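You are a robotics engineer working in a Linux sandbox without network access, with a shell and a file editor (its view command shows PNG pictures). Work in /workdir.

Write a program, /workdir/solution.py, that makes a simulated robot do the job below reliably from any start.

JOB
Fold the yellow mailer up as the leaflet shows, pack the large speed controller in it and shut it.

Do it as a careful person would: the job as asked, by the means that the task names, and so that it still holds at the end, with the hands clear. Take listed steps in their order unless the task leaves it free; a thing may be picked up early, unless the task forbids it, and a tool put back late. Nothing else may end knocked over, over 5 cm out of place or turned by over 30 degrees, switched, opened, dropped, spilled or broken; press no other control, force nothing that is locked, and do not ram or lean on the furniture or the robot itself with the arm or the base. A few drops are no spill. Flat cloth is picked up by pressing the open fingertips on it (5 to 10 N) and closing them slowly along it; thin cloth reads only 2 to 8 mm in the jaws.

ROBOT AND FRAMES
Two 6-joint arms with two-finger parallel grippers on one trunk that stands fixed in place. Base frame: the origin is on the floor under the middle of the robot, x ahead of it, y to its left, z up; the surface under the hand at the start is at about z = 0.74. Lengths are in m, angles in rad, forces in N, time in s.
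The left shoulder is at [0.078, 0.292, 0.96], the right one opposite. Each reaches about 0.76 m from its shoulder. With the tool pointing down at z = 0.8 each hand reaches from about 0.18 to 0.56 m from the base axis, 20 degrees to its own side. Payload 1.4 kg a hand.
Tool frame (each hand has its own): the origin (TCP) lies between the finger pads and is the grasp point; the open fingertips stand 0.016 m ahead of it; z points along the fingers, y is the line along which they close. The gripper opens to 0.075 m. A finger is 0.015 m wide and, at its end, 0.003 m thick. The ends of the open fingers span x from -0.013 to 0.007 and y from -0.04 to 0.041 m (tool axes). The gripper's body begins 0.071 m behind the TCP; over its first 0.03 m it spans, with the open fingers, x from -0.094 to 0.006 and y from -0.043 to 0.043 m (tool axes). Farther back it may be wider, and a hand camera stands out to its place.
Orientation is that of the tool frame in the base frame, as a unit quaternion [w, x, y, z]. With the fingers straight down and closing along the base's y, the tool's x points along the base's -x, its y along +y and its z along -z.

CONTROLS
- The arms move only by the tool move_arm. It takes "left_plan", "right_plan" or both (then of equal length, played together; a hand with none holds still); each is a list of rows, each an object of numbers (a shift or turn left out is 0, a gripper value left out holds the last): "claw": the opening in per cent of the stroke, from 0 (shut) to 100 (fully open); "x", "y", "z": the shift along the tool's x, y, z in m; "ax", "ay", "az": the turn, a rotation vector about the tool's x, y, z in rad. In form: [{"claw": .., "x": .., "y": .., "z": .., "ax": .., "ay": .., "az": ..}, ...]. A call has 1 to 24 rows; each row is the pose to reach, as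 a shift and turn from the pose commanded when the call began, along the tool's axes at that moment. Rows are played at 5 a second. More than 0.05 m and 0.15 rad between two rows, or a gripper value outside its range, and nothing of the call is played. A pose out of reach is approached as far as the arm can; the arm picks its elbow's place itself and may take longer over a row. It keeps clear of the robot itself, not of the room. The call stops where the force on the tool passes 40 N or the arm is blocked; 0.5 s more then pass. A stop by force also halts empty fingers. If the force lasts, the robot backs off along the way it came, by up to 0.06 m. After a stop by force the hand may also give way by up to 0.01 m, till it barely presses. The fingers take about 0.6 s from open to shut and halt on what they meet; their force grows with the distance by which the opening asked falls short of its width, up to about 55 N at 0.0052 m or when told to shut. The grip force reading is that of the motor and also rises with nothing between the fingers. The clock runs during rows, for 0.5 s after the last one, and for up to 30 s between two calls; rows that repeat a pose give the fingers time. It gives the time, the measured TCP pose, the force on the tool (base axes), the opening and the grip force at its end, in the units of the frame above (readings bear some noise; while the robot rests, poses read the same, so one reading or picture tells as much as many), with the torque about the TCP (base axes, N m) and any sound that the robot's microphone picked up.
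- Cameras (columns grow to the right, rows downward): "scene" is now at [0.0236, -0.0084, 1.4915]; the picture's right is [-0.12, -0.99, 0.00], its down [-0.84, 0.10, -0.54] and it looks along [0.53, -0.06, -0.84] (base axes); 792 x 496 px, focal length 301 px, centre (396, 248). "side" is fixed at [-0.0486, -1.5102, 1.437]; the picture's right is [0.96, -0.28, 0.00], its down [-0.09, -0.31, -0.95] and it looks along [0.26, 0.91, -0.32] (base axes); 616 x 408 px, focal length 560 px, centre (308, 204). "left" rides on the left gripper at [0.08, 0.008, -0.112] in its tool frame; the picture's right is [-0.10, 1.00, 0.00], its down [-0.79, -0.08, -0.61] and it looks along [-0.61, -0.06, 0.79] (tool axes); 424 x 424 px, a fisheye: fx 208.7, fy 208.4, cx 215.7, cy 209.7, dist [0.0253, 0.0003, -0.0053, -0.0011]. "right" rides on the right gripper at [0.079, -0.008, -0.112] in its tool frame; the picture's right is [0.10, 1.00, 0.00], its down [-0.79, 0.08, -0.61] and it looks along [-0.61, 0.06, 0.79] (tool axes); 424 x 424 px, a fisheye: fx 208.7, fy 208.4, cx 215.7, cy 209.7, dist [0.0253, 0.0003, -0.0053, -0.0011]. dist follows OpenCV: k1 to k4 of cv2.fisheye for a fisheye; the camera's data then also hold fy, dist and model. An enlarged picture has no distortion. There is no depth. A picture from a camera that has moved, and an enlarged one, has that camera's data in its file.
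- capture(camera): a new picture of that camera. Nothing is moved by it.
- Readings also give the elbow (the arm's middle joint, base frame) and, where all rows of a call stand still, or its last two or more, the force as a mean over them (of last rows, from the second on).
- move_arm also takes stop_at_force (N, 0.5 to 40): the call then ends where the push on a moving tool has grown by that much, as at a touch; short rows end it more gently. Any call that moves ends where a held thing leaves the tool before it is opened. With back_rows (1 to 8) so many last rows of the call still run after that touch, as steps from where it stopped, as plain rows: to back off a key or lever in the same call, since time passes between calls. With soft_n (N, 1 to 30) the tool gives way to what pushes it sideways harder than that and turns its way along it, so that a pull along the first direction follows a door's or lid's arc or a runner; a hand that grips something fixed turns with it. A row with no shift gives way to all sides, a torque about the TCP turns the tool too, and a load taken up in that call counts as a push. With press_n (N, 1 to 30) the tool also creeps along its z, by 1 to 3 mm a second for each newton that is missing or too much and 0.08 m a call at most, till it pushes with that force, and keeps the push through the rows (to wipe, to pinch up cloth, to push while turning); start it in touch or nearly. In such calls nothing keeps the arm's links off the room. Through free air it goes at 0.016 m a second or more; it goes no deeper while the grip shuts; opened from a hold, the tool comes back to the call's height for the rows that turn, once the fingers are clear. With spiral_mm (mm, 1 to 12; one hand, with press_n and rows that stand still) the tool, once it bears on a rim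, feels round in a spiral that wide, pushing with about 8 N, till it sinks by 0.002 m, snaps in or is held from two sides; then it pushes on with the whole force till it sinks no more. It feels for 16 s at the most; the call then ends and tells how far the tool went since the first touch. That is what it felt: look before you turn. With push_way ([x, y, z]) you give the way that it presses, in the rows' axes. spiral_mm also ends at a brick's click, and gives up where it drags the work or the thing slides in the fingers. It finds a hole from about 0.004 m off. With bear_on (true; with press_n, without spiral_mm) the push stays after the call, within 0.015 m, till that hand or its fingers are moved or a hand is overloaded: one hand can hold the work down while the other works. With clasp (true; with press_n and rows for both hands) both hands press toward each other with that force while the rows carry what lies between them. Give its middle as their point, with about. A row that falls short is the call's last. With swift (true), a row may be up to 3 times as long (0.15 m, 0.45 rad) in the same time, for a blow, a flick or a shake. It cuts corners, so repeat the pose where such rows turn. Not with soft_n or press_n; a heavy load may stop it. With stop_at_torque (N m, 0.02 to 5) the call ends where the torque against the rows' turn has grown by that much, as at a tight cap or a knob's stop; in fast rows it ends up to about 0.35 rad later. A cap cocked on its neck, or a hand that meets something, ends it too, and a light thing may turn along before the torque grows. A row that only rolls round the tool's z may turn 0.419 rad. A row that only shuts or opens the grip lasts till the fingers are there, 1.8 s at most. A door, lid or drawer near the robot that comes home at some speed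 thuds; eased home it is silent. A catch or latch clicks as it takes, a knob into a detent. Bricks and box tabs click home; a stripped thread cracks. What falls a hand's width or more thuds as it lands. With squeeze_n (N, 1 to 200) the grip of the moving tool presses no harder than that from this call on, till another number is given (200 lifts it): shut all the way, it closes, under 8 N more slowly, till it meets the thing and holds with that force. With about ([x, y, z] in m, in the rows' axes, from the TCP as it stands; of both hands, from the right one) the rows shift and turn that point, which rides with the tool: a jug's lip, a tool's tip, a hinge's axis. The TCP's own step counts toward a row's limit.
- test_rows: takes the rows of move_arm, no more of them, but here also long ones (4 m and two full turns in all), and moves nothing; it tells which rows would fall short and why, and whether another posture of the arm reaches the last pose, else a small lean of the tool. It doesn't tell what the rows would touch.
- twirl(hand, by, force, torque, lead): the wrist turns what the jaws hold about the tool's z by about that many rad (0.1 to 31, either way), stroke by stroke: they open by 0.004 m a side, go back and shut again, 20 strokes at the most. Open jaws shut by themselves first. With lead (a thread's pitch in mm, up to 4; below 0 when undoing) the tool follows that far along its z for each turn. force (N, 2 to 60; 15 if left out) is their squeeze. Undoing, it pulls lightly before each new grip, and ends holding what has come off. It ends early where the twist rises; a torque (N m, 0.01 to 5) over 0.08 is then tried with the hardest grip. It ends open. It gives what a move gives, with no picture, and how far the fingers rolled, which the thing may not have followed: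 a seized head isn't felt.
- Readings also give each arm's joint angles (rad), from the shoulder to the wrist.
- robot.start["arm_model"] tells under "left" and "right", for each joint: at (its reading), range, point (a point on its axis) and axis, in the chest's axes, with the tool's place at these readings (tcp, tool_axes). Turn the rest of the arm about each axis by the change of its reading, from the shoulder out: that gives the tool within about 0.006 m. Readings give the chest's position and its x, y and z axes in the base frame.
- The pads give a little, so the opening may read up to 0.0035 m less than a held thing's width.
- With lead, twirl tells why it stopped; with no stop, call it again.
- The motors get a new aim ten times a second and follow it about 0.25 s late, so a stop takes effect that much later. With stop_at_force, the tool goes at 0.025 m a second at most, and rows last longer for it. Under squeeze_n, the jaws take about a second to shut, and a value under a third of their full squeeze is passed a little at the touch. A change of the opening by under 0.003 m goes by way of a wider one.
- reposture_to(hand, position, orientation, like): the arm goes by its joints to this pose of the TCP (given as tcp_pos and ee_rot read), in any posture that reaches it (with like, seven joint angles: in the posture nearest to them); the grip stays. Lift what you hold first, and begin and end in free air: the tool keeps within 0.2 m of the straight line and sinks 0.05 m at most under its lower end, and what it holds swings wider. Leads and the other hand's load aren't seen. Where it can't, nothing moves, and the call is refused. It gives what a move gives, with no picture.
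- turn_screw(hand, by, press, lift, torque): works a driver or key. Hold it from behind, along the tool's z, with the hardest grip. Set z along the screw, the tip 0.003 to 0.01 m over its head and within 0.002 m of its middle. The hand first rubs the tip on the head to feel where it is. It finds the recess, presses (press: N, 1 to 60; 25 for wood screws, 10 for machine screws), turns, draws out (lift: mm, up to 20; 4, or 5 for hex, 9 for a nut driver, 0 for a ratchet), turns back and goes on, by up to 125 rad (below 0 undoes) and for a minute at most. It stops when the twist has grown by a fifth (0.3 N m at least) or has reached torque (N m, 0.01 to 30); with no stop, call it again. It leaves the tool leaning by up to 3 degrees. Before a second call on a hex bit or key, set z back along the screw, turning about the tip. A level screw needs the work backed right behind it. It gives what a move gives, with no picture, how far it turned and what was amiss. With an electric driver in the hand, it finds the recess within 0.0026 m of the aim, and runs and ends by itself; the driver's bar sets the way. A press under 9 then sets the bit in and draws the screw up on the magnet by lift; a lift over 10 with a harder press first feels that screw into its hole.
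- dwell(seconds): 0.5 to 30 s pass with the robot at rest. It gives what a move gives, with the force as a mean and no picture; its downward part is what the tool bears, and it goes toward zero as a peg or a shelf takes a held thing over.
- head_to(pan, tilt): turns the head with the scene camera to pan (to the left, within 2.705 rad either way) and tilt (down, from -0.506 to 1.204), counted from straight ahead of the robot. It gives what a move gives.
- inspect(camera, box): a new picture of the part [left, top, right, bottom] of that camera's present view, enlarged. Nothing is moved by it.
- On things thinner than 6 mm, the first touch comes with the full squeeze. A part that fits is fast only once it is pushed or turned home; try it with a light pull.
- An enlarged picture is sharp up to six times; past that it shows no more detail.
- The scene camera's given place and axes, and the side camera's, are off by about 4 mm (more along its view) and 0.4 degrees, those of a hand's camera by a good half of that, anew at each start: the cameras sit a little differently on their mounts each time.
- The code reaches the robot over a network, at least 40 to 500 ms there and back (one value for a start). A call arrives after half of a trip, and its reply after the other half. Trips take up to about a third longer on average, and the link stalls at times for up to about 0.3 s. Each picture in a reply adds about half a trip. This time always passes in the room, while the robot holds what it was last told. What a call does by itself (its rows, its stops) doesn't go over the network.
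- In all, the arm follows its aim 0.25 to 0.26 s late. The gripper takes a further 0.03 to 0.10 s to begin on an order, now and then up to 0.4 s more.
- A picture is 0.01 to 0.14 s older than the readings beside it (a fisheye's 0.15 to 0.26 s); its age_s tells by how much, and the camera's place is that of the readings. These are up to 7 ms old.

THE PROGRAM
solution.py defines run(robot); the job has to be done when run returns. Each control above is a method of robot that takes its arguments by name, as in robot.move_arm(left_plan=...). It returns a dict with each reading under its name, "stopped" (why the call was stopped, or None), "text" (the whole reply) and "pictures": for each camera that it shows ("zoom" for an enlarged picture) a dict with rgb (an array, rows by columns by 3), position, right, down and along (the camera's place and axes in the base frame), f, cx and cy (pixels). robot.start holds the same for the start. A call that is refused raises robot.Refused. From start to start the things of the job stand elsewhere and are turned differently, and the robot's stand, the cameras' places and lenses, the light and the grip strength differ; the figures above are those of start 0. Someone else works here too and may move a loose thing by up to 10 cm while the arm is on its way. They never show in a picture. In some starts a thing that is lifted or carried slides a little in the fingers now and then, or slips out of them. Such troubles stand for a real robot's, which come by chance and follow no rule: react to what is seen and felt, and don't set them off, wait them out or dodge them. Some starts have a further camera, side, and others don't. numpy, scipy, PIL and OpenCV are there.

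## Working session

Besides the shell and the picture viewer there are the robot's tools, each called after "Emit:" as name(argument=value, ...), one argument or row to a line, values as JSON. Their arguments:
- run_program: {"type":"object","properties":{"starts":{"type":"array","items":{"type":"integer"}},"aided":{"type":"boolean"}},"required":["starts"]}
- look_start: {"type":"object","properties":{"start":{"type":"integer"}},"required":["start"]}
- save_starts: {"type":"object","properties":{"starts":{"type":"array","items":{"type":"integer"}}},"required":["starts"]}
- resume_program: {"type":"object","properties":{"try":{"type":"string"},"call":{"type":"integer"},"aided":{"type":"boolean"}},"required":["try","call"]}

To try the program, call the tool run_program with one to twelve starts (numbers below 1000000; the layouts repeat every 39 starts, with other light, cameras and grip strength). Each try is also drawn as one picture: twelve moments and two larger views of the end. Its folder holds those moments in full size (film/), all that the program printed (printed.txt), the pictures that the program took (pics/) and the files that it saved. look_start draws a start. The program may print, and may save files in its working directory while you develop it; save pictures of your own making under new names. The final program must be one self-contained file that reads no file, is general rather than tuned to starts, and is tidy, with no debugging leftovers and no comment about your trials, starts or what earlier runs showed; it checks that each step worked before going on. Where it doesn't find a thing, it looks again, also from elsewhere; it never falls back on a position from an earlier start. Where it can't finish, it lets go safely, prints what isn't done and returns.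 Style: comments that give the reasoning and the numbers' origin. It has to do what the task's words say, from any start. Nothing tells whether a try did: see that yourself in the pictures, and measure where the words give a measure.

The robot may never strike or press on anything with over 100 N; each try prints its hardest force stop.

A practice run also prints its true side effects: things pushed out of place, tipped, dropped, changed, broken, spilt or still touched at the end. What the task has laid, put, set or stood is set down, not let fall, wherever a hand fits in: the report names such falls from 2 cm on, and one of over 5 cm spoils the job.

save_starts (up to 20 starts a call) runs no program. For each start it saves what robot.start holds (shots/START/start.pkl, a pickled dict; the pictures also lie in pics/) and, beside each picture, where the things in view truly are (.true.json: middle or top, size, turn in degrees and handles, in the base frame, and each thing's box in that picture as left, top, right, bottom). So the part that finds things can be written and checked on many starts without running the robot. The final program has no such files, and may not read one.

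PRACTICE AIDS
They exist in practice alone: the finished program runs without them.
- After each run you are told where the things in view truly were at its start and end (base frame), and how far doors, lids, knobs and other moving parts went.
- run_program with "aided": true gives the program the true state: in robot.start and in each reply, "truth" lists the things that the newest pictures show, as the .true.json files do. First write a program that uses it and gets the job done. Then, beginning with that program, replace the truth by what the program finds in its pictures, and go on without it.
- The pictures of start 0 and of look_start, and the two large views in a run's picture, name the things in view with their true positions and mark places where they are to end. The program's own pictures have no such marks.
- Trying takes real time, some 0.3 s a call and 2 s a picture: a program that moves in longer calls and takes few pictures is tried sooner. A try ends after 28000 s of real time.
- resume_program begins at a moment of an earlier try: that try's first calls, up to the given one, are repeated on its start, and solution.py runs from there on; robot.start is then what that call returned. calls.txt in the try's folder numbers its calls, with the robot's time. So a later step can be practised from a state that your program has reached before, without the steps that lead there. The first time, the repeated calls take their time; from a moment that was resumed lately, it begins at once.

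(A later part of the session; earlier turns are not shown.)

```bash
cd /workdir; wc -l src/*.py; cat src/40_job.py
```

```text
  415 src/10_core.py
  218 src/20_vision.py
  209 src/30_mailer.py
   92 src/35_table.py
  439 src/40_job.py
  591 src/50_steps.py
   11 src/60_run.py
 1975 total


# ---------------------------------------------------------------- looking and plain moves

def hand(bearing, outward=0, backward=0):
    """A hand's axes in the mailer's frame.

    It points down with its camera toward bearing (degrees from x: 270 is toward the robot, 360
    outward); then its body leans by so many degrees toward x and toward y.  The fingers are
    straight on the camera's side and widen by 94 mm on the other, so that side needs room.
    """
    return rot(np.radians([-backward, outward, 0])) @ turn(Z, bearing) @ np.diag([1.0, -1, -1])


def angles(name, low, high):
    """Choices for one fold, for Bench.see."""
    return [{name: angle} for angle in range(low, high + 1, 3)]


class Bench(Motion):
    """Knows where things are, and how to put the hands on them."""

    def __init__(self, robot):
        super().__init__(robot)
        self.scene = self.table = self.place = self.controller = None
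        self.scene_error = np.zeros(6)
        self.folds = dict.fromkeys(PANELS, 0.0)

    def overview(self):
        self.scene = Picture(self.robot.capture(camera="scene")["pictures"]["scene"])
        self.scene.nudge(self.scene_error)
        return self.scene

    def close_up(self, points, margin):
        """An enlarged scene picture that holds these base-frame points."""
        pixels = self.scene.project(points)
        low = np.clip(pixels.min(axis=0) - margin, 0, self.scene.size - 20)
        high = np.clip(pixels.max(axis=0) + margin, low + 20, self.scene.size)
        reply = self.robot.inspect(camera="scene", box=[int(v) for v in (*low, *high)])
        picture = Picture(reply["pictures"]["zoom"])
        picture.nudge(self.scene_error)
        return picture

    def hand_picture(self, h):
        picture = Picture(self.robot.capture(camera=h)["pictures"][h])
        picture.p, picture.R = self.arms[h].camera_pose()
        return picture

    def spot_mailer(self):
        """The mailer's rough place, anywhere on the table."""
        return match_silhouette(self.overview(), is_yellow, panel_corners(self.folds), MIDDLE,
                                range(-180, 180, 3), 480, 5)[1]

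    def find_blank(self):
        """Find the flat blank, and correct the scene camera by it."""
        self.scene_error = np.zeros(6)
        place = self.spot_mailer()
        picture = self.close_up(place.to_base(RIM_POINTS), 12)
        p, R = picture.p, picture.R
        place, share = fit_blank(picture, place, (30, 15, 6, 3), free_camera=True)
        if share < 0.3:
            raise Failed("the flat mailer is not to be seen")
        self.place, self.scene_error = place, np.r_[picture.p - p, rotvec(picture.R @ R.T)]

    def find_controller(self):
        """Find the controller anywhere on the table; if need be, with the hands elsewhere."""
        def guesses():
            if self.controller:
                yield self.controller
            for aside in (None, 0.52, 0.3):
                if aside:
                    self.park(aside=aside)
                yield from spot_controller(self.overview())
        for rough in guesses():
            picture = self.close_up(rough.to_base(CONTROLLER), 45)
            self.controller = fit_controller(picture, rough, 40)
            if self.controller:
                return
        raise Failed("the speed controller is not to be seen")

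    def see(self, *choices):
        """Measure the mailer's place and folds; each of choices lists folds to pick from."""
        corners = np.vstack([np.vstack(panel_corners({**self.folds, **choice}))
                             for choice in [{}] + sum(choices, [])[::5]])
        # A crease that has never been bent stays flat; a bent one is slack by some degrees.
        doubts = {name: 8 if abs(angle) > 2 else 1 for name, angle in self.folds.items()}
        doubts["floor"] = 3 if 2 < self.folds["back"] < 70 else 0.1
        for aside in (None, 0.38, 0.52):
            if aside:
                self.park(aside=aside)
                self.place = self.spot_mailer()
            picture = self.close_up(self.place.to_base(corners), 20)
            view = fit_mailer(picture, self.place, {**self.folds, "floor": 0}, doubts, choices)
            if view.share_found() > 0.4:
                self.place, self.folds = view.place, view.folds
                return
        raise Failed("the mailer is not to be seen as it should be")

    def calibrate(self, h, count):
        """Learn an arm's errors from what its camera sees of the flat blank in varied poses."""
        arm = self.arms[h]
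        arm.sightings = []
        # Over the blank, or as near to it as this arm comes with ease.
        y = min(self.place.y, 0.16) if h == "right" else np.clip(self.place.y, 0.03, 0.25)
        over = Place(np.clip(self.place.x, 0.32, 0.39), y, -90)
        for x, y, z, bearing, outward, backward in (
                (0, 60, 130, 290, 0, 0), (30, 20, 110, 340, 35, 0), (-20, 80, 90, 270, 10, -20),
                (60, 0, 90, 300, 40, 10), (0, 30, 80, 360, 0, 10), (80, 60, 90, 320, 20, -25),
                (20, 60, 80, 250, 30, 0), (0, 20, 70, 310, 10, 0), (100, 0, 80, 270, 0, -10)):
            goal = self.at(h, (x, y, z), hand(bearing, outward, backward), place=over)
            if len(arm.sightings) < count and self.reach(goal) is not None:
                self.swing(goal)
                picture = self.hand_picture(h)
                reaches = (35, 25, 14, 7, 3, 3) if len(arm.sightings) < 2 else (10, 5, 3, 3)
                if fit_camera(picture, self.place, reaches) > 100:
                    arm.learn(picture.p, picture.R)
        self.park(h)

    def at(self, h, p, R, gap=0, push=(0, 0, 0), finger=None, place=None):
        """A goal in the mailer's frame, given as for the right hand and mirrored for the left.

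        With finger, p is not between the fingertips but on the one that lies that way.
        """
        if finger is not None:
            p = p - R[:, 1] * np.sign(R[:, 1] @ finger) * gap / 2
        place, mirror = place or self.place, np.array([SIDE[h], 1, 1])
        R = mirror[:, None] * R * [1, SIDE[h], 1]
        return Goal(h, place.to_base(mirror * p), place.R @ R, gap, place.R @ (mirror * push))

    def tips(self, h, finger=(0, 0, 0)):
        """Where a hand's fingertips are, or one of them, in the terms of at."""
        (p, R), mirror = self.arms[h].pose(), np.array([SIDE[h], 1, 1])
        across = R[:, 1] @ self.place.R * mirror
        return (self.place.to_own(p) * mirror
                + across * np.sign(across @ finger) * self.arms[h].width / 2)

    def beside(self, goal, shift):
        """A goal without force, shifted from this one in the terms of at."""
        return goal.but(self.place.R @ np.multiply(shift, [SIDE[goal.hand], 1, 1]), push=(0, 0, 0))

    def park(self, *hands, aside=0.38):
        """Take the hands well out of the scene camera's way."""
        self.swing(*(Goal(h, [0.28, -SIDE[h] * aside, 0.98], hand(180, -8))
                     for h in hands or HANDS))

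    def ready(self, *hands):
        """Hold the hands beside the mailer, clear of its raised lid and of the view on it."""
        self.swing(*(self.at(h, (230, -30, 120), hand(360, 25, -10)) for h in hands or HANDS))

    def press(self, force, *goals, above=45, within=5):
        """Set hands down from above, gently, and then bear down with force."""
        self.swing(*(goal.but(above * Z) for goal in goals))
        self.move(70, *(goal.but(7 * Z) for goal in goals), free=True)
        self.settle(*(goal.hand for goal in goals), within=within)
        self.move(15, *([goal.but(push=-part * force * Z) for part in (0, 0.5, 1)]
                        for goal in goals))

    def lift(self, *hands, by=50):
        """Ease off, then rise."""
        goals = [self.arms[h].goal for h in hands]
        self.move(70, *([goal.but(push=goal.push * part) for part in (0.6, 0.3, 0.1, 0)]
                        + [self.beside(goal, by * Z)] for goal in goals))

    def work(self, speed, path, brace=0.6):
        """Move one hand while the other, bearing on the mailer, takes up its sideways push."""
        held = self.arms[OTHER[path[0].hand]].goal
        self.move(speed, path,
                  [held.but(push=[*-brace * goal.push[:2], held.push[2]]) for goal in path])

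    def back_off(self):
        """After trouble: set down what is carried, let go, and draw the hands up and aside."""
        self.options = {}
        with suppress(Failed):
            self.ramp({h: (arm.reading, arm.gap) for h, arm in self.arms.items()})
        self.options = {"squeeze_n": 200}
        for h, arm in sorted(self.arms.items(), key=lambda item: -item[1].pose()[0][2]):
            now = Goal(h, *arm.pose(), arm.gap)
            if self.carrying and arm.width > 30:
                self.carrying = False
                now = now.but(p=[*now.p[:2], TABLE + 12 * MM])
                self.options["stop_at_force"] = 12
                with suppress(Failed):
                    self.move(25, now)
            gap = min(STROKE, arm.width + 20) if arm.width > 1.5 else 0
            back = -now.R[:, 2]
            for way in (90 * back, 30 * back + 50 * Z, 60 * Z, 50 * (X + Z), 30 * back, 0 * Z):
                with suppress(Failed):
                    self.move(60, [now.but(gap=gap), now.but(way, gap=gap)])
                    break
        self.carrying = False
        self.ready() if self.folds["back"] > 20 else self.park()

    def ensure(self, what, done, step, look, tries=3):
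        """Do a step and look at the outcome, again if need be, till it is done."""
        trouble = "it did not stay so"
        for _ in range(tries):
            if done():
                return
            try:
                step()
            except (Failed, self.robot.Refused) as error:
                trouble = error
                self.back_off()
            look()
        if not done():
            raise Failed(f"could not {what}: {trouble}")


# ---------------------------------------------------------------- making room

# Places on the flat blank (mm) where a fingertip has card for 22 mm all round, and is off the
# narrow tops of the side walls, which give it no grip.
SPOTS = np.array([(x, y, 6) for x in range(-165, 166, 15) for y in range(-80, 230, 15)
                  if cv2.pointPolygonTest(OUTLINE, (x, y), True) > 22 and not 125 < abs(x) < 155])
# Round the mailer, the hands and their cameras come lower than the controller's top in here.
ELBOW_ROOM = np.array([(0, -200, 0), (380, -200, 0), (380, 60, 0), (300, 110, 0), (0, 110, 0)])
# Corners of a hand's body and camera (mm, from the fingertips, in the tool's axes).
HAND_CORNERS = np.array([(x, side * y, z) for side in (-1, 1) for x, y, z in
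                         ((6, 63, -78), (-94, 63, -78), (100, 20, -120), (100, 20, -152))])


def clears_deck(goal):
    """The arms stand on a deck that reaches to x = 0.15 m and up to z = 0.89 m."""
    corners = goal.p + HAND_CORNERS * MM @ goal.R.T
    return np.all((corners[:, 0] > 0.18) | (corners[:, 2] > 0.92))


class Mover(Bench):
    """Slides the mailer and carries the controller."""

    def slide_path(self, h, places):
        """Goals that take a fingertip along with the blank, from the best spot that allows it."""
        middle = places[len(places) // 2]
        # Far apart and on either side of the card's middle, the hands turn it most surely.
        ideal = middle.origin - SIDE[h] * 0.125 * Y
        distances = np.linalg.norm(middle.to_base(SPOTS) - ideal, axis=1)
        for spot in SPOTS[np.argsort(distances)[:np.sum(distances < 0.085)]]:
            points = [place.to_base(spot) for place in places]
            # When it turns the card, a finger may creep ahead by 0.7 mm for each degree.
            crept = spot + (0.7 * abs(wrap(places[-1].yaw - places[0].yaw))
                            * unit(places[0].to_own(points[1]) - spot))
            if cv2.pointPolygonTest(OUTLINE, tuple(crept[:2]), True) < 8 or not all(
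                    x > self.table.near + 0.025 and SIDE[h] * (place.y - y) > 0.06
                    for (x, y, _), place in zip(points, places)):
                continue
            # A hand that pushes its fingers ahead can jam like a door wedge: with the card's
            # friction of up to 0.7, it does so at a wedging of 1.4.
            best, least = None, 1.15
            for away, roll, lean in product((4, 16, -8, -20), (90, 60), (35, 44)):
                R = turn(Z, -90) @ hand(270 + roll * SIDE[h], lean * SIDE[h], away)
                path, worst = [Goal(h, p, R) for p in points], 0.6
                for goal, way in zip(path, unit(np.gradient(points, axis=0))):
                    q = self.reach(goal.but(45 * Z)) if clears_deck(goal.but(-20 * X)) else None
                    worst = np.inf if q is None else max(worst, self.arms[h].wedging(q, way))
                    if worst >= least:
                        break
                else:
                    best, least = path, worst
            if best:
                return best
        return None

    def slide_blank(self, route):
        """Slide the flat blank as far along its route as the hands reach in one stroke."""
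        for count in range(min(len(route), 7), 1, -1):
            paths = [self.slide_path(h, route[:count]) for h in HANDS]
            if all(paths):
                return self.slide(paths, route[count - 1])
        raise Failed("the hands do not reach the mailer")

    def slide(self, paths, end):
        """Press on the card with both hands, and take it along their paths to the place end.

        Fingers grip card twice as well as card grips the table, so it follows them.
        """
        self.press(7, *(path[0] for path in paths))
        arms = self.arms.values()
        aims = [arm.pose()[0] + path[-1].p - path[0].p for arm, path in zip(arms, paths)]
        ways = [unit(np.gradient([goal.p for goal in path], axis=0)) for path in paths]
        self.move(40, *([goal.but(push=4 * way - 7 * Z) for goal, way in zip(*both)]
                        for both in zip(paths, ways)))
        for _ in range(2):      # the soft arms stop short, by 6 mm for each newton that they lack
            lags = [(aim - arm.pose()[0]) * [1, 1, 0] / MM for arm, aim in zip(arms, aims)]
            if np.abs(lags).max() > 3:
                self.move(40, *(arm.goal.but(push=arm.goal.push + np.clip(lag / 7, -1.5, 1.5))
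                                for arm, lag in zip(arms, lags)))
        self.lift(*HANDS)
        self.place = end

    def grasps(self, place, leans, quarters=range(4)):
        """Goals for the open right hand round the controller at place, the handiest first."""
        toward_foot = self.arms["right"].points[0] - place.origin
        home = np.degrees(np.arctan2(toward_foot[1], toward_foot[0]))
        options = []
        for lean in leans:
            for quarter in quarters:
                way = turn(Z, place.yaw + 90 * quarter)
                # Low on its base, and off its middle toward the straight side of the fingers.
                goal = Goal("right", place.origin + way @ [9 * MM, 0, 10 * MM],
                            way @ hand(0, lean), STROKE)
                if clears_deck(goal) and all(self.reach(goal.but(up * Z)) is not None
                                             for up in (0, 65)):
                    awkward = abs(wrap(place.yaw + 90 * quarter - home)) + 2 * abs(lean - 30)
                    options.append((awkward + 30 * (quarter % 2), lean, goal))
        return [option[1:] for option in sorted(options, key=lambda option: option[0])]

    def pick_controller(self, leans):
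        """Grip the controller and lift it clear of the table; gives the hand's lean."""
        options = self.grasps(self.controller, leans)
        if not options:
            raise Failed("the speed controller is out of reach")
        lean, goal = options[0]
        self.swing(goal.but(65 * Z))
        # It may have been moved meanwhile, so the hand's own camera has the last word.
        seen = fit_controller(self.hand_picture("right"), self.controller, 25)
        if not seen:
            raise Failed("the speed controller is no longer where it was")
        change = turn(Z, wrap(2 * (seen.yaw - self.controller.yaw)) / 2)
        goal = goal.but(p=seen.origin + change @ (goal.p - self.controller.origin),
                        R=change @ goal.R)
        self.move(60, goal.but(40 * Z), free=True)
        self.settle("right")
        self.move(35, goal)
        if self.arms["right"].pose()[0][2] > goal.p[2] + 8 * MM:
            raise Failed("a finger came down on something")
        self.grip("right", 0, squeeze_n=35)
        if not 38 < self.arms["right"].width < 62:      # it is 46 mm wide and 58 mm long
            raise Failed("the fingers missed the speed controller")
        self.carrying = True
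        self.move(40, goal.but(18 * Z, gap=0))
        return lean

    def set_controller_down(self, goal):
        self.move(40, goal.but(10 * Z, gap=0))
        self.move(15, [goal.but(gap=0), goal.but(gap=0, push=-4 * Z)])
        self.carrying, self.controller = False, Place(*goal.p[:2])
        gap = min(STROKE, self.arms["right"].width + 18)
        self.options = {"squeeze_n": 200}
        self.move(15, goal.but(gap=0))
        self.grip("right", gap)
        self.move(60, goal.but(65 * Z, gap=gap))

    def clearance(self, route, stations):
        """For each cell of the table, how far (mm) it is from the card's way and the work."""
        parts = [place.to_base(part) for place in route for part in panel_corners({})]
        needed = self.table.mask(parts + [place.to_base(ELBOW_ROOM) for place in stations])
        return cv2.distanceTransform(1 - needed, cv2.DIST_L2, 5) * Table.CELL

    def clear_controller(self, route, stations):
        """Set the controller aside if it is in the way, or awkward to pack from where it lies."""
        clearance = self.clearance(route, stations)

        def is_aside():
            cell = np.linalg.norm(self.table.grid - self.controller.origin, axis=-1).argmin()
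            return clearance.flat[cell] > 40 and self.grasps(self.controller, [30])

        def set_aside():
            lean = self.pick_controller([30, 15, 0, -30, 42, 52])
            # The clearest free spot in reach; 40 mm clear the controller's corners.
            free = cv2.distanceTransform(np.uint8(~self.table.taken), cv2.DIST_L2, 5) * Table.CELL
            room, spots = np.minimum(clearance, free)[::3, ::3], self.table.grid[::3, ::3]
            far = np.linalg.norm((spots - self.arms["right"].points[0])[..., :2], axis=-1)
            handy = (far > 0.25) & (far < 0.46 + 0.2 * np.sin(np.radians(lean)))
            merit = np.minimum(room, 55) - 50 * np.linalg.norm(spots - [0.5, -0.1, TABLE], axis=-1)
            handy &= np.minimum(free, self.clearance([self.place], []))[::3, ::3] > 45
            for x, y, _ in spots[handy][np.argsort(-merit[handy])[:100]]:
                for _, goal in self.grasps(Place(x, y, 190), [lean], [0]):
                    self.move(80, goal.but(18 * Z, gap=0))
                    self.set_controller_down(goal)
                    return self.park("right")
            raise Failed("there is no free spot in reach")
        self.ensure("set the speed controller aside", is_aside, set_aside, self.find_controller, 5)

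    def survey(self):
        """Find the blank, the controller and the room on the table; look round if need be."""
        self.park()
        for pan in (0, 0.4, -0.4):
            self.robot.head_to(pan=pan, tilt=1.05)
            with suppress(Failed):
                self.find_blank()
                self.find_controller()
                self.table = Table(self.scene, self.place, self.controller)
                return
        raise Failed("could not find the flat mailer and the speed controller")

    def stations(self):
        """Where to lay the mailer for its back wall, for its front wall, and for the rest.

        Both hands reach all of it when its lid points away from the robot and it lies a little
        to the left; the fingers need 215 mm of bare table beside its middle.
        """
        y = max(0.065, self.table.right + 0.215)
        behind = np.array([(x, 290 if x < 0 else 270, 0) for x in range(-180, 71, 10)])
        farthest = 0.36 + self.table.room_behind(Place(0.36, y, -90).to_base(behind))
        back = max(np.clip(farthest, 0.285, 0.35), self.table.near + 0.055)
        # The hand that pries the front wall is clear of the deck and within reach between
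        # 0.33 and 0.41 m, and its outer finger must be well on the table or well off its edge.
        front = max(0.35, self.table.near + 0.122)
        if front > 0.39:
            front = self.table.near + 0.072
        return Place(back, y, -90), Place(front, y, -90), Place(0.395, 0.065, -87)

    def lay_out(self, station, later):
        """Bring the flat blank to its station, and calibrate both arms on it."""
        def stroke():
            route = self.table.route(self.place, station)
            self.clear_controller(route, [station, *later])
            self.slide_blank(route)
            self.park()

        def look():
            self.find_blank()
            self.find_controller()
        for h in HANDS:
            self.calibrate(h, 4)
        for _ in range(3):
            self.ensure("slide the mailer into reach", lambda: self.place.near(station, 10, 4),
                        stroke, look, 9)
            self.clear_controller([station], [station, *later])
            for h in HANDS:
                self.calibrate(h, 9)
            before = self.place
            self.see()
            if self.place.near(before, 3, 1) and all(len(arm.sightings) >= 5
                                                     for arm in self.arms.values()):
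                return
            look()
        raise Failed("could not calibrate the hands on the flat mailer")

    def shift(self, station):
        """Slide the partly folded mailer by its side walls, which still lie flat."""
        def stroke():
            # This far out, the hands miss the raised lid's wings; they lean the way they go.
            R = hand(360, 36, 14 if station.x > self.place.x else -2)
            self.slide([[self.at(h, (167, -10, 6), R, place=place)
                         for place in (self.place, station)] for h in HANDS], station)
            self.ready()
        self.ensure("slide the mailer on", lambda: self.place.near(station, 10, 3.5),
                    stroke, self.see, 4)
```

```bash
cd /workdir; cat src/50_steps.py; cat src/60_run.py
```

```text
# ---------------------------------------------------------------- folding
#
# Lengths are in mm in the mailer's frame, with x toward the side of the hand that works.
# A crease yields at about 0.2 N m per 100 mm and springs back to about 0.6 of the angle it was
# bent to, so a fold that is to stay at 90 degrees is bent to 150.  The arms give way sideways
# by some 6 mm per newton, so each path names the force that its crease should take.

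def polar(hinge, out, radius, angle, off=0):
    """A point of a panel that lay flat toward out and is folded up by angle; off lies outside."""
    return hinge + turn(np.cross(out, Z), angle) @ (radius * out - off * Z)


def inward(out, angle):
    """The way that folds such a panel further."""
    return turn(np.cross(out, Z), angle) @ Z


def back_hinge(angle):
    """Where along its crease the back wall is pushed at this angle."""
    return np.array([np.interp(angle, (90, 125), (48, 25)), 51.5, 1.5])


def back_axes(angle):
    """How the hand that pushes it leans, to keep clear of the lid and within reach."""
    return hand(270, np.interp(angle, (100, 135), (45, 20)), np.interp(angle, (20, 70), (-20, 0)))


def on_lid(lid, radius, off=0):
    """A point of the lid in front of the backstop, with the lid so many degrees from upright."""
    return polar((-15, 51.5, 54.4), Y, radius, 90 + lid, off)


def tilted(toward_robot, outward):
    """A hand that closes along y, turned about the lid's crease."""
    return turn(X, toward_robot) @ hand(360, outward)


class Folder(Mover):
    """The steps of the leaflet."""

    def pry(self, h, hinge, out, length, bearing, rest=0, top=28, squeeze=15):
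        """Raise a panel that no finger fits under.

        One finger stands on the card behind the crease, the other squeezes the panel's cut
        edge, and the hand tips over the first to carry that edge up.
        """
        reach, rise = length * np.cos(np.radians(rest)), length * np.sin(np.radians(rest))
        behind = min(70 - reach - 0.1 * rise, 50)   # leaves the outer finger 5 mm beyond the edge

        def goal(lean, width, gap, force):
            return self.at(h, polar(hinge - behind * out + 4.5 * Z, out, width / 2, lean),
                           turn(np.cross(out, Z), lean) @ hand(bearing), gap, -force * Z)

        def squeezing(lean):
            across = rise + 1.5 + behind * np.sin(np.radians(lean))
            width = behind * np.cos(np.radians(lean)) + np.sqrt(max(length**2 - across**2, 0))
            return goal(lean, width, 7.5, 22)
        self.press(22, goal(-3, STROKE, STROKE, 0), above=30 + rise, within=1.5)
        self.options = {"squeeze_n": squeeze}
        self.move(20, squeezing(-3))
        self.wait(0.5)
        self.move(25, [squeezing(lean) for lean in np.linspace(0, top, 4)[1:]])
        self.move(60, [goal(top, gap, gap, force) for gap, force in
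                       zip(np.linspace(self.arms[h].width, STROKE, 4)[1:], (22, 22, 16))])
        self.options = {"squeeze_n": 200}
        self.lift(h, by=15)
        self.move(80, goal(12, STROKE, STROKE, 0).but((42 + 1.2 * rise) * Z))
        self.park(h)

    def loosen(self, h):
        """Pry up the end of a side wall, so that a finger can get under it later."""
        name = h + " inner"

        def step():
            self.folds[name] = 6
            # Beside the tab: on the side that suits the reach, and keeps the camera off the deck.
            self.pry(h, (140, 25 if self.place.x < 0.345 else -25, 0), X, 53.7, 270)
        self.ensure(f"loosen the {h} wall", lambda: self.folds[name] > 3.5, step, self.see)

    def loosen_back(self):
        """The same for the back wall, by its ear, since the lid hangs on its own edge."""
        def step():
            self.folds["back"] = 5
            self.pry("left", (96, 51.5, 0), Y, 49, 355, top=26)
        self.ensure("loosen the back wall", lambda: self.folds["back"] > 3.5, step, self.see, 6)

    def crease(self, h, hinge, out, R, aim, downward):
        """Press a wall down toward the floor till it is bent to aim, and let it rise.

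        A push that is more downward than square to the wall keeps the mailer from sliding, but
        the finger slips on a wall that slopes the way in which the wrist gives.
        """
        def goal(angle, force):
            return self.at(h, polar(hinge, out, 42, angle, 4), R, self.arms[h].gap,
                           force * unit(inward(out, angle) - downward * Z), finger=out)
        for more, force in ((0, 10), (5, 14), (8, 17), (10, 20), (12, 23), (14, 26)):
            self.move(40, goal(aim + more, force))
            along, up = (self.tips(h, finger=out) - hinge) @ np.column_stack([out, Z])
            radius = np.hypot(up, along)
            if np.degrees(np.arctan2(up, along) + 4 / radius) > aim or radius < 22:
                break
        self.move(60, goal(aim + more, 0.8 * force))
        self.wait(4)        # the crease goes on setting for a few seconds
        self.move(50, [goal(angle, part * force)
                       for angle, part in ((148, 0.5), (138, 0.15), (120, 0), (105, 0))])

    def see_wall(self, end):
        """Measure the front or back wall; creasing it bends its ears outward."""
        ears = [{f"{h} {end} ear": angle for h in HANDS} for angle in range(-51, 1, 3)]
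        self.see(angles(end, 0, 105), ears if self.folds[end] > 70 else [])

    def raise_front(self):
        def pry():
            rest = max(self.folds["front"], 0)
            self.folds["front"] += 15
            self.pry("left", (55, -51.5, 0), -Y, 52.9, 360, rest, 30, 15 if rest < 8 else 11)

        def fold():
            def goal(p, push=(0, 0, 0)):
                return self.at("left", p, R, 45, push, finger=-Y)
            hinge, R, rest = np.array([42, -51.5, 1.5]), hand(360, 30, -5), self.folds["front"]
            self.ready()
            self.press(22, self.at("right", (50, 22, 6), hand(360, 35, -5)))
            self.swing(goal((42, -98, 90)))
            self.move(80, goal((42, -98, min(36, 0.6 * rest))))
            self.work(40, [goal(polar(hinge, -Y, 42, angle, 3),
                                8 * (angle - rest) / (135 - rest) * inward(-Y, angle + 12))
                           for angle in (90, 105, 120, 135)])
            self.crease("left", hinge, -Y, R, next(aims), 0.1)
            self.folds.update({"front": 88, "left front ear": -16, "right front ear": -16})
            self.move(60, goal((42, -75, 45)))
            self.lift(*HANDS, by=70)
            self.ready()

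        def look():
            self.see_wall("front")
        aims = iter((144, 147, 150))
        # From 45 degrees on, a fingertip pushes the wall up instead of jamming on its edge.
        self.ensure("pry up the front wall", lambda: self.folds["front"] > 45, pry, look, 11)
        self.ensure("fold the front wall", lambda: self.folds["front"] > 82, fold, look)

    def behind_back(self, angle, radius=163, moment=200, slide=0):
        """The left fingers under the back wall and the lid, which rise as one."""
        way = inward(Y, angle) + slide * inward(Y, angle + 90)
        return self.at("left", polar(back_hinge(angle), Y, radius, angle, 5), back_axes(angle),
                       push=moment / radius * way)

    def lift_back(self):
        """Swing the back wall up by the lid, whose length keeps the force small.

        It stays half way, which makes the mailer shorter and leaves room over its front wall.
        """
        def step():
            self.press(16, self.at("right", (30, 5, 6), hand(360, 28, -14)), above=65)
            # In under the tuck flap from its side, behind the wing.
            self.swing(self.at("left", (95, 217, 60), R))
            self.move(60, self.at("left", (85, 217, 9), R), free=True)
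            self.settle("left")
            self.move(30, [self.at("left", p, R) for p in ((66, 217, 9), (50, 214, 22))])
            self.folds["back"] = 46
            self.move(70, [self.behind_back(angle) for angle in range(15, 91, 15)])
            self.move(100, [self.behind_back(angle, moment=0) for angle in (75, 60, 45, 38)]
                      + [self.beside(self.behind_back(38), 110 * X)])
            self.lift("right", by=70)
            self.ready()
        R = back_axes(0)
        self.ensure("lift the back wall", lambda: self.folds["back"] > 30, step,
                    lambda: self.see_wall("back"))

    def fold_back(self):
        def step():
            # The lid will sweep over the floor, so the right hand holds its side wall instead.
            self.press(22, self.at("right", (174, 0, 6.5), hand(360, 38), 67))
            start = goal(min(self.folds["back"] - 8, 60), moment=0)
            self.swing(self.beside(start, 110 * X))
            self.move(100, start, free=True)
            # The finger slides down the lid onto the wall, or the lid's crease would give.
            self.move(60, [goal(60, 163, 100), goal(75), goal(90, 158, 250, 0.5)]
                      + [goal(angle, radius, 300, 1) for angle, radius in
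                         ((105, 135), (120, 110), (130, 85), (135, 62), (138, 44))])
            self.crease("left", back_hinge(140), Y, back_axes(140), next(aims), 1)
            self.folds.update({"back": 87, "left back ear": -12, "right back ear": -12})
            self.move(70, [self.at("left", (40, 62, 47), hand(270, 35, 3)),
                           self.at("left", (70, 85, 60), hand(270, 45, 3)),
                           self.at("left", (170, 85, 100), hand(270, 45))])
            self.lift("right")
            self.ready()
        goal = self.behind_back
        aims = iter((140, 143, 145))    # any further, and the lid bears on the front wall
        self.ensure("fold the back wall", lambda: self.folds["back"] > 80, step,
                    lambda: self.see_wall("back"))

    def straighten_ear(self, h):
        """Push a back ear forward from behind its wall, where poke_ear cannot get round it."""
        def goal(angle, force=0):
            along, outside = (turn(Z, -angle) @ axis for axis in (X, Y))
            return self.at(h, (80, 52, 22) + 41 * along + 8 * outside, hand(270, 52, -15),
                           push=-force * outside)
        first = goal(self.folds[h + " back ear"] - 25)
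        self.swing(self.beside(first, (60, 0, 15)))
        self.move(80, first, free=True)
        self.folds[h + " back ear"] = 10
        self.move(60, [goal(0, 1), goal(18, 1.5), goal(36, 1.5)])
        self.move(80, [goal(5), self.beside(goal(5), (60, 0, 15))])
        self.ready(h)

    def poke_ear(self, h, end):
        """Turn an ear in with the shut fingers, low down so that its wall is not pushed over."""
        def axes(angle):
            # These leans keep the hand clear of the lid and the walls all the way round.
            if end == "back":
                knots = (-30, 0, 50, 100)
                table = (386, 388, 388, 365), (50, 48, 42, 34), (-30, -26, -24, -20)
            else:
                knots, table = (0, 50, 100), ((370, 372, 365), (44, 45, 42), (-20, -16, 0))
            return hand(*(np.interp(angle, knots, row) for row in table))

        def goal(angle):
            along, outside = (turn(Z, -sign * angle) @ axis for axis in (X, sign * Y))
            height = np.interp(angle, (-30, 0, 50, 90, 140), (15, 13, 18, 20, 15))
            push = (-outside * np.interp(angle, (60, 110), (1.7, 1.3))
                    - Z * np.interp(angle, (60, 120), (0, 1.2)))
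            return self.at(h, (80, sign * 52, height) + 36 * along + 7 * outside, axes(angle),
                           push=push * np.interp(angle - rest, (-15, 10), (0, 1)))
        sign, top = (1, 162) if end == "back" else (-1, 146)
        rest = self.folds[f"{h} {end} ear"]
        start = min(-20, rest - 15)
        self.swing(self.beside(goal(0), (37, 0, 30)).but(R=goal(start).R))
        self.move(80, [self.beside(goal(start), x * X) for x in (37, 3)], free=True)
        self.folds[f"{h} {end} ear"] = 84
        self.move(45, [goal(angle) for angle in np.linspace(start + 12, top, 11)])
        self.wait(2)
        self.move(70, [self.beside(goal(angle), 0 * X) for angle in np.linspace(top - 15, 75, 4)]
                  + [self.beside(goal(70), 50 * X)])

    def fold_ears(self, h):
        def still_out():
            return [end for end in ("back", "front") if self.folds[f"{h} {end} ear"] < 72]

        def step():
            self.press(14, self.at(OTHER[h], (39, 5, 6), hand(360, 30, -14)), above=65)
            for end in still_out():
                if self.folds[end] < 76:
                    self.square_wall(h, end)
                if end == "back" and self.folds[h + " back ear"] < 5:
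                    self.straighten_ear(h)
                self.poke_ear(h, end)
            self.lift(OTHER[h], by=70)
            self.ready()

        def look():
            self.see(angles(h + " back ear", -30, 120), angles(h + " front ear", -30, 120))
        self.ensure(f"turn in the {h} ears", lambda: not still_out(), step, look, 5)

    def square_wall(self, h, end):
        """Push the back or front wall upright, till its ears stand on the floor.

        On a wall that leans out by 7 degrees, they stick up too far to roll a side wall over.
        """
        def goal(angle, off, force=0):
            if end == "back":       # by the wing, which is in the way of the wall itself
                return self.at(h, polar((94, 51.5, 1.5), Y, 101 + off, angle, off), hand(360, 45))
            return self.at(h, polar((62, -51.5, 1.5), -Y, 38, angle, off), hand(360, 40, -22),
                           push=force * Y)
        start = goal(self.folds[end], 28)
        self.swing(self.beside(start, (70, 0, 30)))
        self.move(80, start, free=True)
        self.move(40, goal(98 if end == "back" else 94, 4, 2))     # the lid's crease gives, too
        self.wait(2)
        self.move(100, [goal(85, 25), self.beside(goal(85, 25), (70, 0, 30))])
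        self.folds[end] = 86

    def raise_side(self, h):
        """Slip a fingertip under the loosened side wall and swing it up; it stays half way."""
        def goal(p, push=(0, 0, 0)):
            return self.at(h, p, hand(270, 45, -19), 45, push, finger=X)
        hinge = (83.3, -27, 1.5)
        self.swing(goal((207, -27, 40)))
        for z in (5.5, 4, 2.5):     # the wall's edge is 6 mm up; at 3 mm the finger is on the table
            self.move(60, goal((207, -27, z)))
            self.settle(h, within=7 - z)
            self.move(30, [goal((190, -27, z)), goal((178, -27, 10))])
            if self.tips(h, finger=X)[0] < 189:     # it has passed the edge, at 193 mm
                break
        else:
            raise Failed("the finger does not get under it")
        self.move(60, [goal(polar(hinge, X, 95, angle, 3), 2 * inward(X, angle))
                       for angle in (15, 30, 45, 60, 75, 85)])
        self.move(80, [goal(polar(hinge, X, 100, 60, 3)), goal(polar(hinge, X, 140, 45, 3))])

    def roll_goal(self, h, angle):
< truncated lines 294-309 >
... if angle > 170:
            push[0] = -np.interp(angle, (170, 225), (1.4, 3))
        return self.at(h, p, hand(270, lean, -20), gap, push, finger=-X)

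    def latch(self, h):
        """Pinch the inner wall against the outer, and draw it down till its tab clicks home."""
        def goal(z, gap, down=0, lean=-2):
            return self.at(h, (85, -19, z), hand(270, lean, -20), gap, -down * Z, finger=X)
        self.heard = []
        self.move(30, [goal(24, 36, 2, 4), goal(16, 36, 1)])
        self.move(15, [goal(16, gap) for gap in (31, 26, 22, 18, 15, 13)]
                  + [goal(15, 9, 3), goal(12, 9, 7), goal(8, 9, 10)])
        # A wall that has not latched springs open, and would cling between half-open fingers.
        gap, aside = (30, 0) if "click" in self.heard else (STROKE, 8)
        free = self.at(h, (self.tips(h)[0], -19, 10), hand(270, 0, -20), 15)
        self.move(60, free)
        self.move(20, self.beside(free, aside * X).but(gap=gap))
        self.move(60, self.beside(free, (aside, 0, 75)).but(gap=gap))
        self.move(120, self.beside(free, (130, -20, 100)).but(gap=gap))

    def fold_side(self, h):
        def folds(outer, top, inner):
            return {h + " outer": outer, h + " top": top, h + " inner": inner}

        def step():
            # With its camera toward the robot, the holding hand is narrow toward the other.
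            holder = self.at(OTHER[h], (36, -16, 5.5), hand(270, 12, -18))
            self.swing(self.beside(holder, (120, -10, 90)))
            self.press(20, holder, above=70)
            for end in ("back", "front"):
                if self.folds[end] < 85.5:
                    self.square_wall(h, end)
            if self.folds[h + " outer"] < 25:
                self.raise_side(h)
            if self.folds[h + " top"] + self.folds[h + " inner"] < 60:
                start = self.roll_goal(h, 28)
                self.move(80, [self.beside(start, (40, 0, 10)), start])
                self.work(40, [self.roll_goal(h, angle) for angle in range(45, 211, 15)])
            else:
                # A wall that was rolled and sprang back only needs standing up again.
                path = [self.at(h, (x, -19, z), hand(270, 32, -20), gap, finger=X) for x, z, gap in
                        ((150, 80, 75), (135, 25, 75), (105, 35, 75), (85, 42, 75), (85, 42, 50))]
                self.swing(path[0])
                self.work(40, path[1:] + [self.roll_goal(h, angle) for angle in (195, 210)])
            self.lift(OTHER[h], by=80)
            self.move(120, self.beside(holder, (130, -10, 100)))
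            self.folds.update(folds(89.5, 83, 96))
            self.latch(h)
            self.ready()

        def look():
            self.see([folds(89.5, 86, 93)] + [
                folds(outer, *rest) for outer in range(0, 69, 4)
                for rest in ((0, 6), (20, 20), (40, 35), (54, 45), (45, 65))])
        # Unless its tab holds it, the outer wall springs back to about 50 degrees.
        self.ensure(f"lock the {h} wall", lambda: self.folds[h + " outer"] > 80, step, look)
        # A push on the wall's top drives the tab right down into its slot.
        self.press(15, self.at(h, (78, -12, 58), hand(360, 5, -12)), above=30, within=1.5)
        self.lift(h, by=30)
        self.ready(h)

    def fold_wing(self, h):
        """Sweep a wing round with one finger while the other passes behind the lid; then pinch."""
        def axes(angle):
            return (turn(Z, np.interp(angle, (0, 90), (6, 0)))
                    @ hand(np.interp(angle, (45, 120), (350, 360)), 60))

        def sweep(angle):
            along, outside = (turn(Z, -angle) @ axis for axis in (X, Y))
            return self.at(h, (72.2, 54, 92) + 33 * along + 5 * outside, axes(angle),
                           np.interp(angle, (0, 90, 135), (38, 49, 38)),
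                           -outside * np.interp(angle, (-15, 15, 90), (0, 4, 4.5)), finger=-Y)

        def pinch(gap, force=0, x=50):
            return self.at(h, (x, 57, 92), axes(135), gap, -force * X, finger=Y)

        def step():
            holder = self.at(OTHER[h], (40, -8, 6), hand(360, 22, -16))
            self.swing(self.beside(holder, (80, -40, 80)))
            self.press(22, holder, above=55)
            self.swing(self.beside(sweep(-30), 35 * X))
            self.move(80, self.beside(sweep(-30), 4 * X), free=True)
            self.folds[name] = 93
            self.work(40, [sweep(angle) for angle in range(-15, 136, 15)], 0.5)
            self.move(20, [pinch(28, 2.5), pinch(22, 1.5), pinch(16, 1), pinch(next(gaps))])
            self.wait(2)
            self.move(40, [pinch(30), pinch(45), pinch(55), pinch(55, x=110)])
            self.lift(OTHER[h], by=70)
            self.ready()
        name, gaps = h + " wing", iter((11, 9, 7))
        self.ensure(f"fold the {name}", lambda: self.folds[name] > 85, step,
                    lambda: self.see(angles(name, -15, 120)))

    def pack(self):
        def is_inside():
            x, y, _ = self.place.to_own(self.controller.origin)
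            return abs(x) < 35 and -8 < y < 22      # which leaves the tuck flap its way down

        def step():
            if not self.controller.near(self.place, 90, 180):
                self.clear_controller([], [self.place])
            # At this lean the hand fits between the front wall and the upright lid.
            R = hand(270, 0, -self.pick_controller([30]))
            # Low over the table, over the side wall in front of the wing, and in.
            way = [(150, -55, 30), (145, -55, 80), (0, -55, 80)]
            if not self.controller.near(self.place, 90, 180):
                self.move(90, [self.at("right", p, R) for p in way + [(0, -4, 72)]])
            self.settle("right")
            self.set_controller_down(self.at("right", (0, -4, 13), R))
            self.move(120, [self.at("right", (x, -70, 100), R, 60) for x in (0, 150)])
            self.ready("right")

        def look():
            self.see()
            self.find_controller()
        self.find_controller()
        self.ensure("pack the speed controller", is_inside, step, look, 4)

    def plant_backstop(self):
        """Stand the left fingers on the table behind the box, which is too light to stay put."""
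        stop = self.at("left", (8, 62, 5), hand(270, 50, 1))
        self.swing(self.beside(stop, (170, 20, 60)))
        self.move(100, [self.beside(stop, (20, 20, 20)), stop.but(6 * Z)], free=True)
        self.settle("left")
        self.move(15, [stop.but(push=-force * Z) for force in (0, 6, 12)])

    def clear_backstop(self):
        stop = self.arms["left"].goal
        self.lift("left", by=8)
        self.move(100, [self.beside(stop, (20, 20, 20)), self.beside(stop, (170, 20, 60))])
        self.ready()

    def fold_flap(self):
        """Take the tuck flap between the fingers and turn it forward about its crease.

        It is bent no further than the tuck needs, since its spring is what holds the lid shut.
        """
        def goal(angle, gap, effort=0, radius=7):
            crease = (-15, np.interp(angle, (25, 80), (58, 68)), 154)
            return self.at("right", polar(crease, Y, radius, 90 + angle), tilted(angle, 38), gap,
                           1.5 * effort * (Y - Z))

        def step():
            self.plant_backstop()
            self.swing(self.beside(goal(8, 50), (100, 0, 40)))
            self.move(80, [self.beside(goal(8, 50), (20, 0, 30)), goal(8, 50)], free=True)
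            self.move(60, [goal(8, gap) for gap in (40, 30, 22, 15, 10, 6)])
            self.folds["flap"] = 45
            top = next((angle for angle in (80, 77, 74) if self.reach(goal(angle, 0)) is not None),
                       70)
            self.move(70, [goal(25, 4.5, 0.5)] + [goal(angle, 4.5, 1) for angle in (40, 55, top)])
            self.wait(2)
            self.move(70, [goal(55, 6, 0.5), goal(44, 12)])
            self.grip("right", 25)
            self.move(70, goal(44, 25, radius=75))
            self.move(120, self.beside(goal(44, 25, radius=75), (130, -30, 0)))
            self.clear_backstop()
        self.ensure("fold the tuck flap", lambda: self.folds["flap"] > 33, step,
                    lambda: self.see(angles("lid", -12, 45), angles("flap", 0, 70)))

    def straddle(self, lid, flap, gap=48, inward_force=0, closing_force=0, off=3):
        """The lower fingertip on the flap, and the upper finger over the lid's edge.

        The flap's angle depends on how near to the lid's hinge the fingertip is.  So the hand
        points at that hinge: along its fingers it is four times as stiff as across them.
        """
        radius = np.interp(flap, (50, 85), (35, 30))    # at first it slips toward the crease
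        p = polar(on_lid(lid, 99.6), Y, radius, 90 + lid + flap, off)
        to_hinge = unit(on_lid(0, 0) - p)
        tilt = np.clip(lid + flap - 114, 20, 62)        # the upper finger laps 12 mm over the lid
        return self.at("right", p, tilted(tilt, 24), gap,
                       inward_force * to_hinge + closing_force * np.cross(to_hinge, X), finger=-Y)

    def felt_lid(self):
        """The lid's angle, from where the upper finger lies on it."""
        _, y, z = self.tips("right", finger=Y) - on_lid(0, 0)
        return np.degrees(np.arctan2(-y, z - 2))

    def on_top(self, lid, radius=72, gap=50, tilt=0, down=0):
        """The rear finger on the lid, the other in front of the box."""
        return self.at("right", on_lid(lid, radius, 3), tilted(tilt, 24), gap, -down * Z, finger=Y)

    def track_box(self, **folds):
        """Follow the box's place with the right hand's camera, while the arm hides it."""
        view = MailerView(self.hand_picture("right"), self.place, {**self.folds, **folds})
        view = view.refined({"back": 3, "lid": 10, "flap": 15, "left wing": 3}, (8, 6, 4, 3, 2))
        slid = np.clip(self.place.to_own(view.place.origin)[1], -4, 4)
        self.place = Place(*self.place.to_base(0.8 * slid * Y)[:2], self.place.yaw)

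    def tuck(self):
        """Draw the lid down by its flap, and steer the flap's edge inside the front wall."""
        arm, closing = self.arms["right"], 1.4
        rest, bent = self.folds["back"] + self.folds["lid"] - 90, self.folds["flap"]
        over = self.beside(self.straddle(rest, bent, off=30), 10 * Z)
        self.swing(self.beside(over, (130, -30, 10)))
        self.move(100, [over] + [self.straddle(rest, bent, off=off) for off in (22, 9)], free=True)
        self.settle("right")
        self.move(30, [self.straddle(rest + 1, bent + 2),
                       self.straddle(rest + 8, bent + 8, 48, 1.2, 1)])
        # The flap's edge passes the wall's top with the lid at 64 degrees, and is inside it if
        # bent by over 104.  From about there, the upper finger must keep the lid from rising.
        for lid, flap, gap, force in ((14, 64, 46, 2.4), (19, 78, 46, 3), (30, 90, 46, 3.2),
                                      (40, 97, 40, 3.2), (47, 103, 31, 3.2), (57, 106, 29, 3)):
            if flap > bent + 12:
                lid = max(lid, min(1.4 * rest + 14, 58))
                self.move(30, self.straddle(lid, flap, gap, force, closing))
                lag = (arm.goal.p - arm.pose()[0]) @ self.place.R / MM
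                if np.linalg.norm(lag) > 20:
                    raise Failed("the finger slipped on the flap")
                # Card differs in stiffness, and the box may slide till it meets the backstop.
                closing = np.clip(closing + lag @ inward(Y, 105 + lid) / 9, 1, 3.5)
                self.track_box(lid=lid - 5, flap=flap + 5)
        for more in (1, 2.2, 3.6, 5.6):     # the wings rub on the side walls
            if self.felt_lid() < 70:
                self.move(30, self.straddle(73, 105, 29, 3, closing + more))
        # Tipping the hand upright takes the lower finger off the flap and out of the way.
        self.move(30, [self.on_top(self.felt_lid(), *stage)
                       for stage in ((80, 27, 45, 2), (77, 33, 20, 2), (72, 50, 0, 3))])

    def seen_lid(self):
        """The lid's angle from upright, if that is over 60 degrees.

        From above, a lid that is ajar hides the gap; so a hand's camera looks across the top.
        """
        self.swing(self.at("left", (135, -15, 45), hand(360, 40), STROKE))
        picture = self.hand_picture("left")
        self.ready("left")

        def is_card(lid, x):
            points = self.place.to_base([on_lid(lid, r, 1.5) + x * X for r in range(70, 96, 5)])
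            return is_yellow(picture.sample(picture.project(points)[None])).mean() >= 0.5
        # An open lid shows by its near wing; else its far edge is where the card ends.
        if any(is_card(lid, -55) and is_card(lid + 5, -55) for lid in range(0, 51, 5)):
            return None
        return next((lid for lid in range(90, 60, -1) if not is_card(lid, 87)), None)

    def shut(self):
        def step():
            self.plant_backstop()
            if self.folds["lid"] < 68:
                self.tuck()
            else:               # its flap is in, but it has risen again
                self.swing(self.beside(self.on_top(70), 40 * Z))
            self.move(30, self.on_top(92, 68, 70, -8, 10))
            self.wait(20)       # so long does the lid's crease go on setting
            self.lift("right", by=40)
            self.move(120, self.beside(self.arms["right"].goal, (130, -30, 10)))
            self.clear_backstop()

        def look():
            lid = self.seen_lid()
            if lid:
                self.folds.update(lid=lid, flap=178 - lid)
                self.see()
                self.folds["lid"] = lid
            else:
                self.folds.update(lid=45, flap=60)
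                self.see([{"lid": lid, "flap": flap}
                          for lid in range(-6, 59, 4) for flap in range(30, 100, 8)])
        self.ensure("shut the lid", lambda: self.folds["lid"] > 85, step, look, 4)

    def do_job(self):
        self.survey()
        back, front, rest = self.stations()
        self.lay_out(back, [front, rest])
        self.loosen_back()
        for h in HANDS:
            self.loosen(h)
        self.lift_back()
        self.shift(front)
        self.raise_front()
        self.shift(back)
        self.fold_back()
        self.shift(rest)
        for fold in (self.fold_ears, self.fold_side, self.fold_wing):
            self.find_controller()
            self.clear_controller([], [self.place])
            for h in ("right", "left"):
                fold(h)
        self.pack()
        self.fold_flap()
        self.shut()
        self.park()


def run(robot):
    folder = Folder(robot)
    try:
        folder.do_job()
        print("The mailer is folded, the speed controller is in it and the lid is shut.")
    except (Failed, robot.Refused) as error:
        print(f"The mailer is not packed and shut: {error}.")
        with suppress(Failed, robot.Refused):
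            folder.back_off()
```

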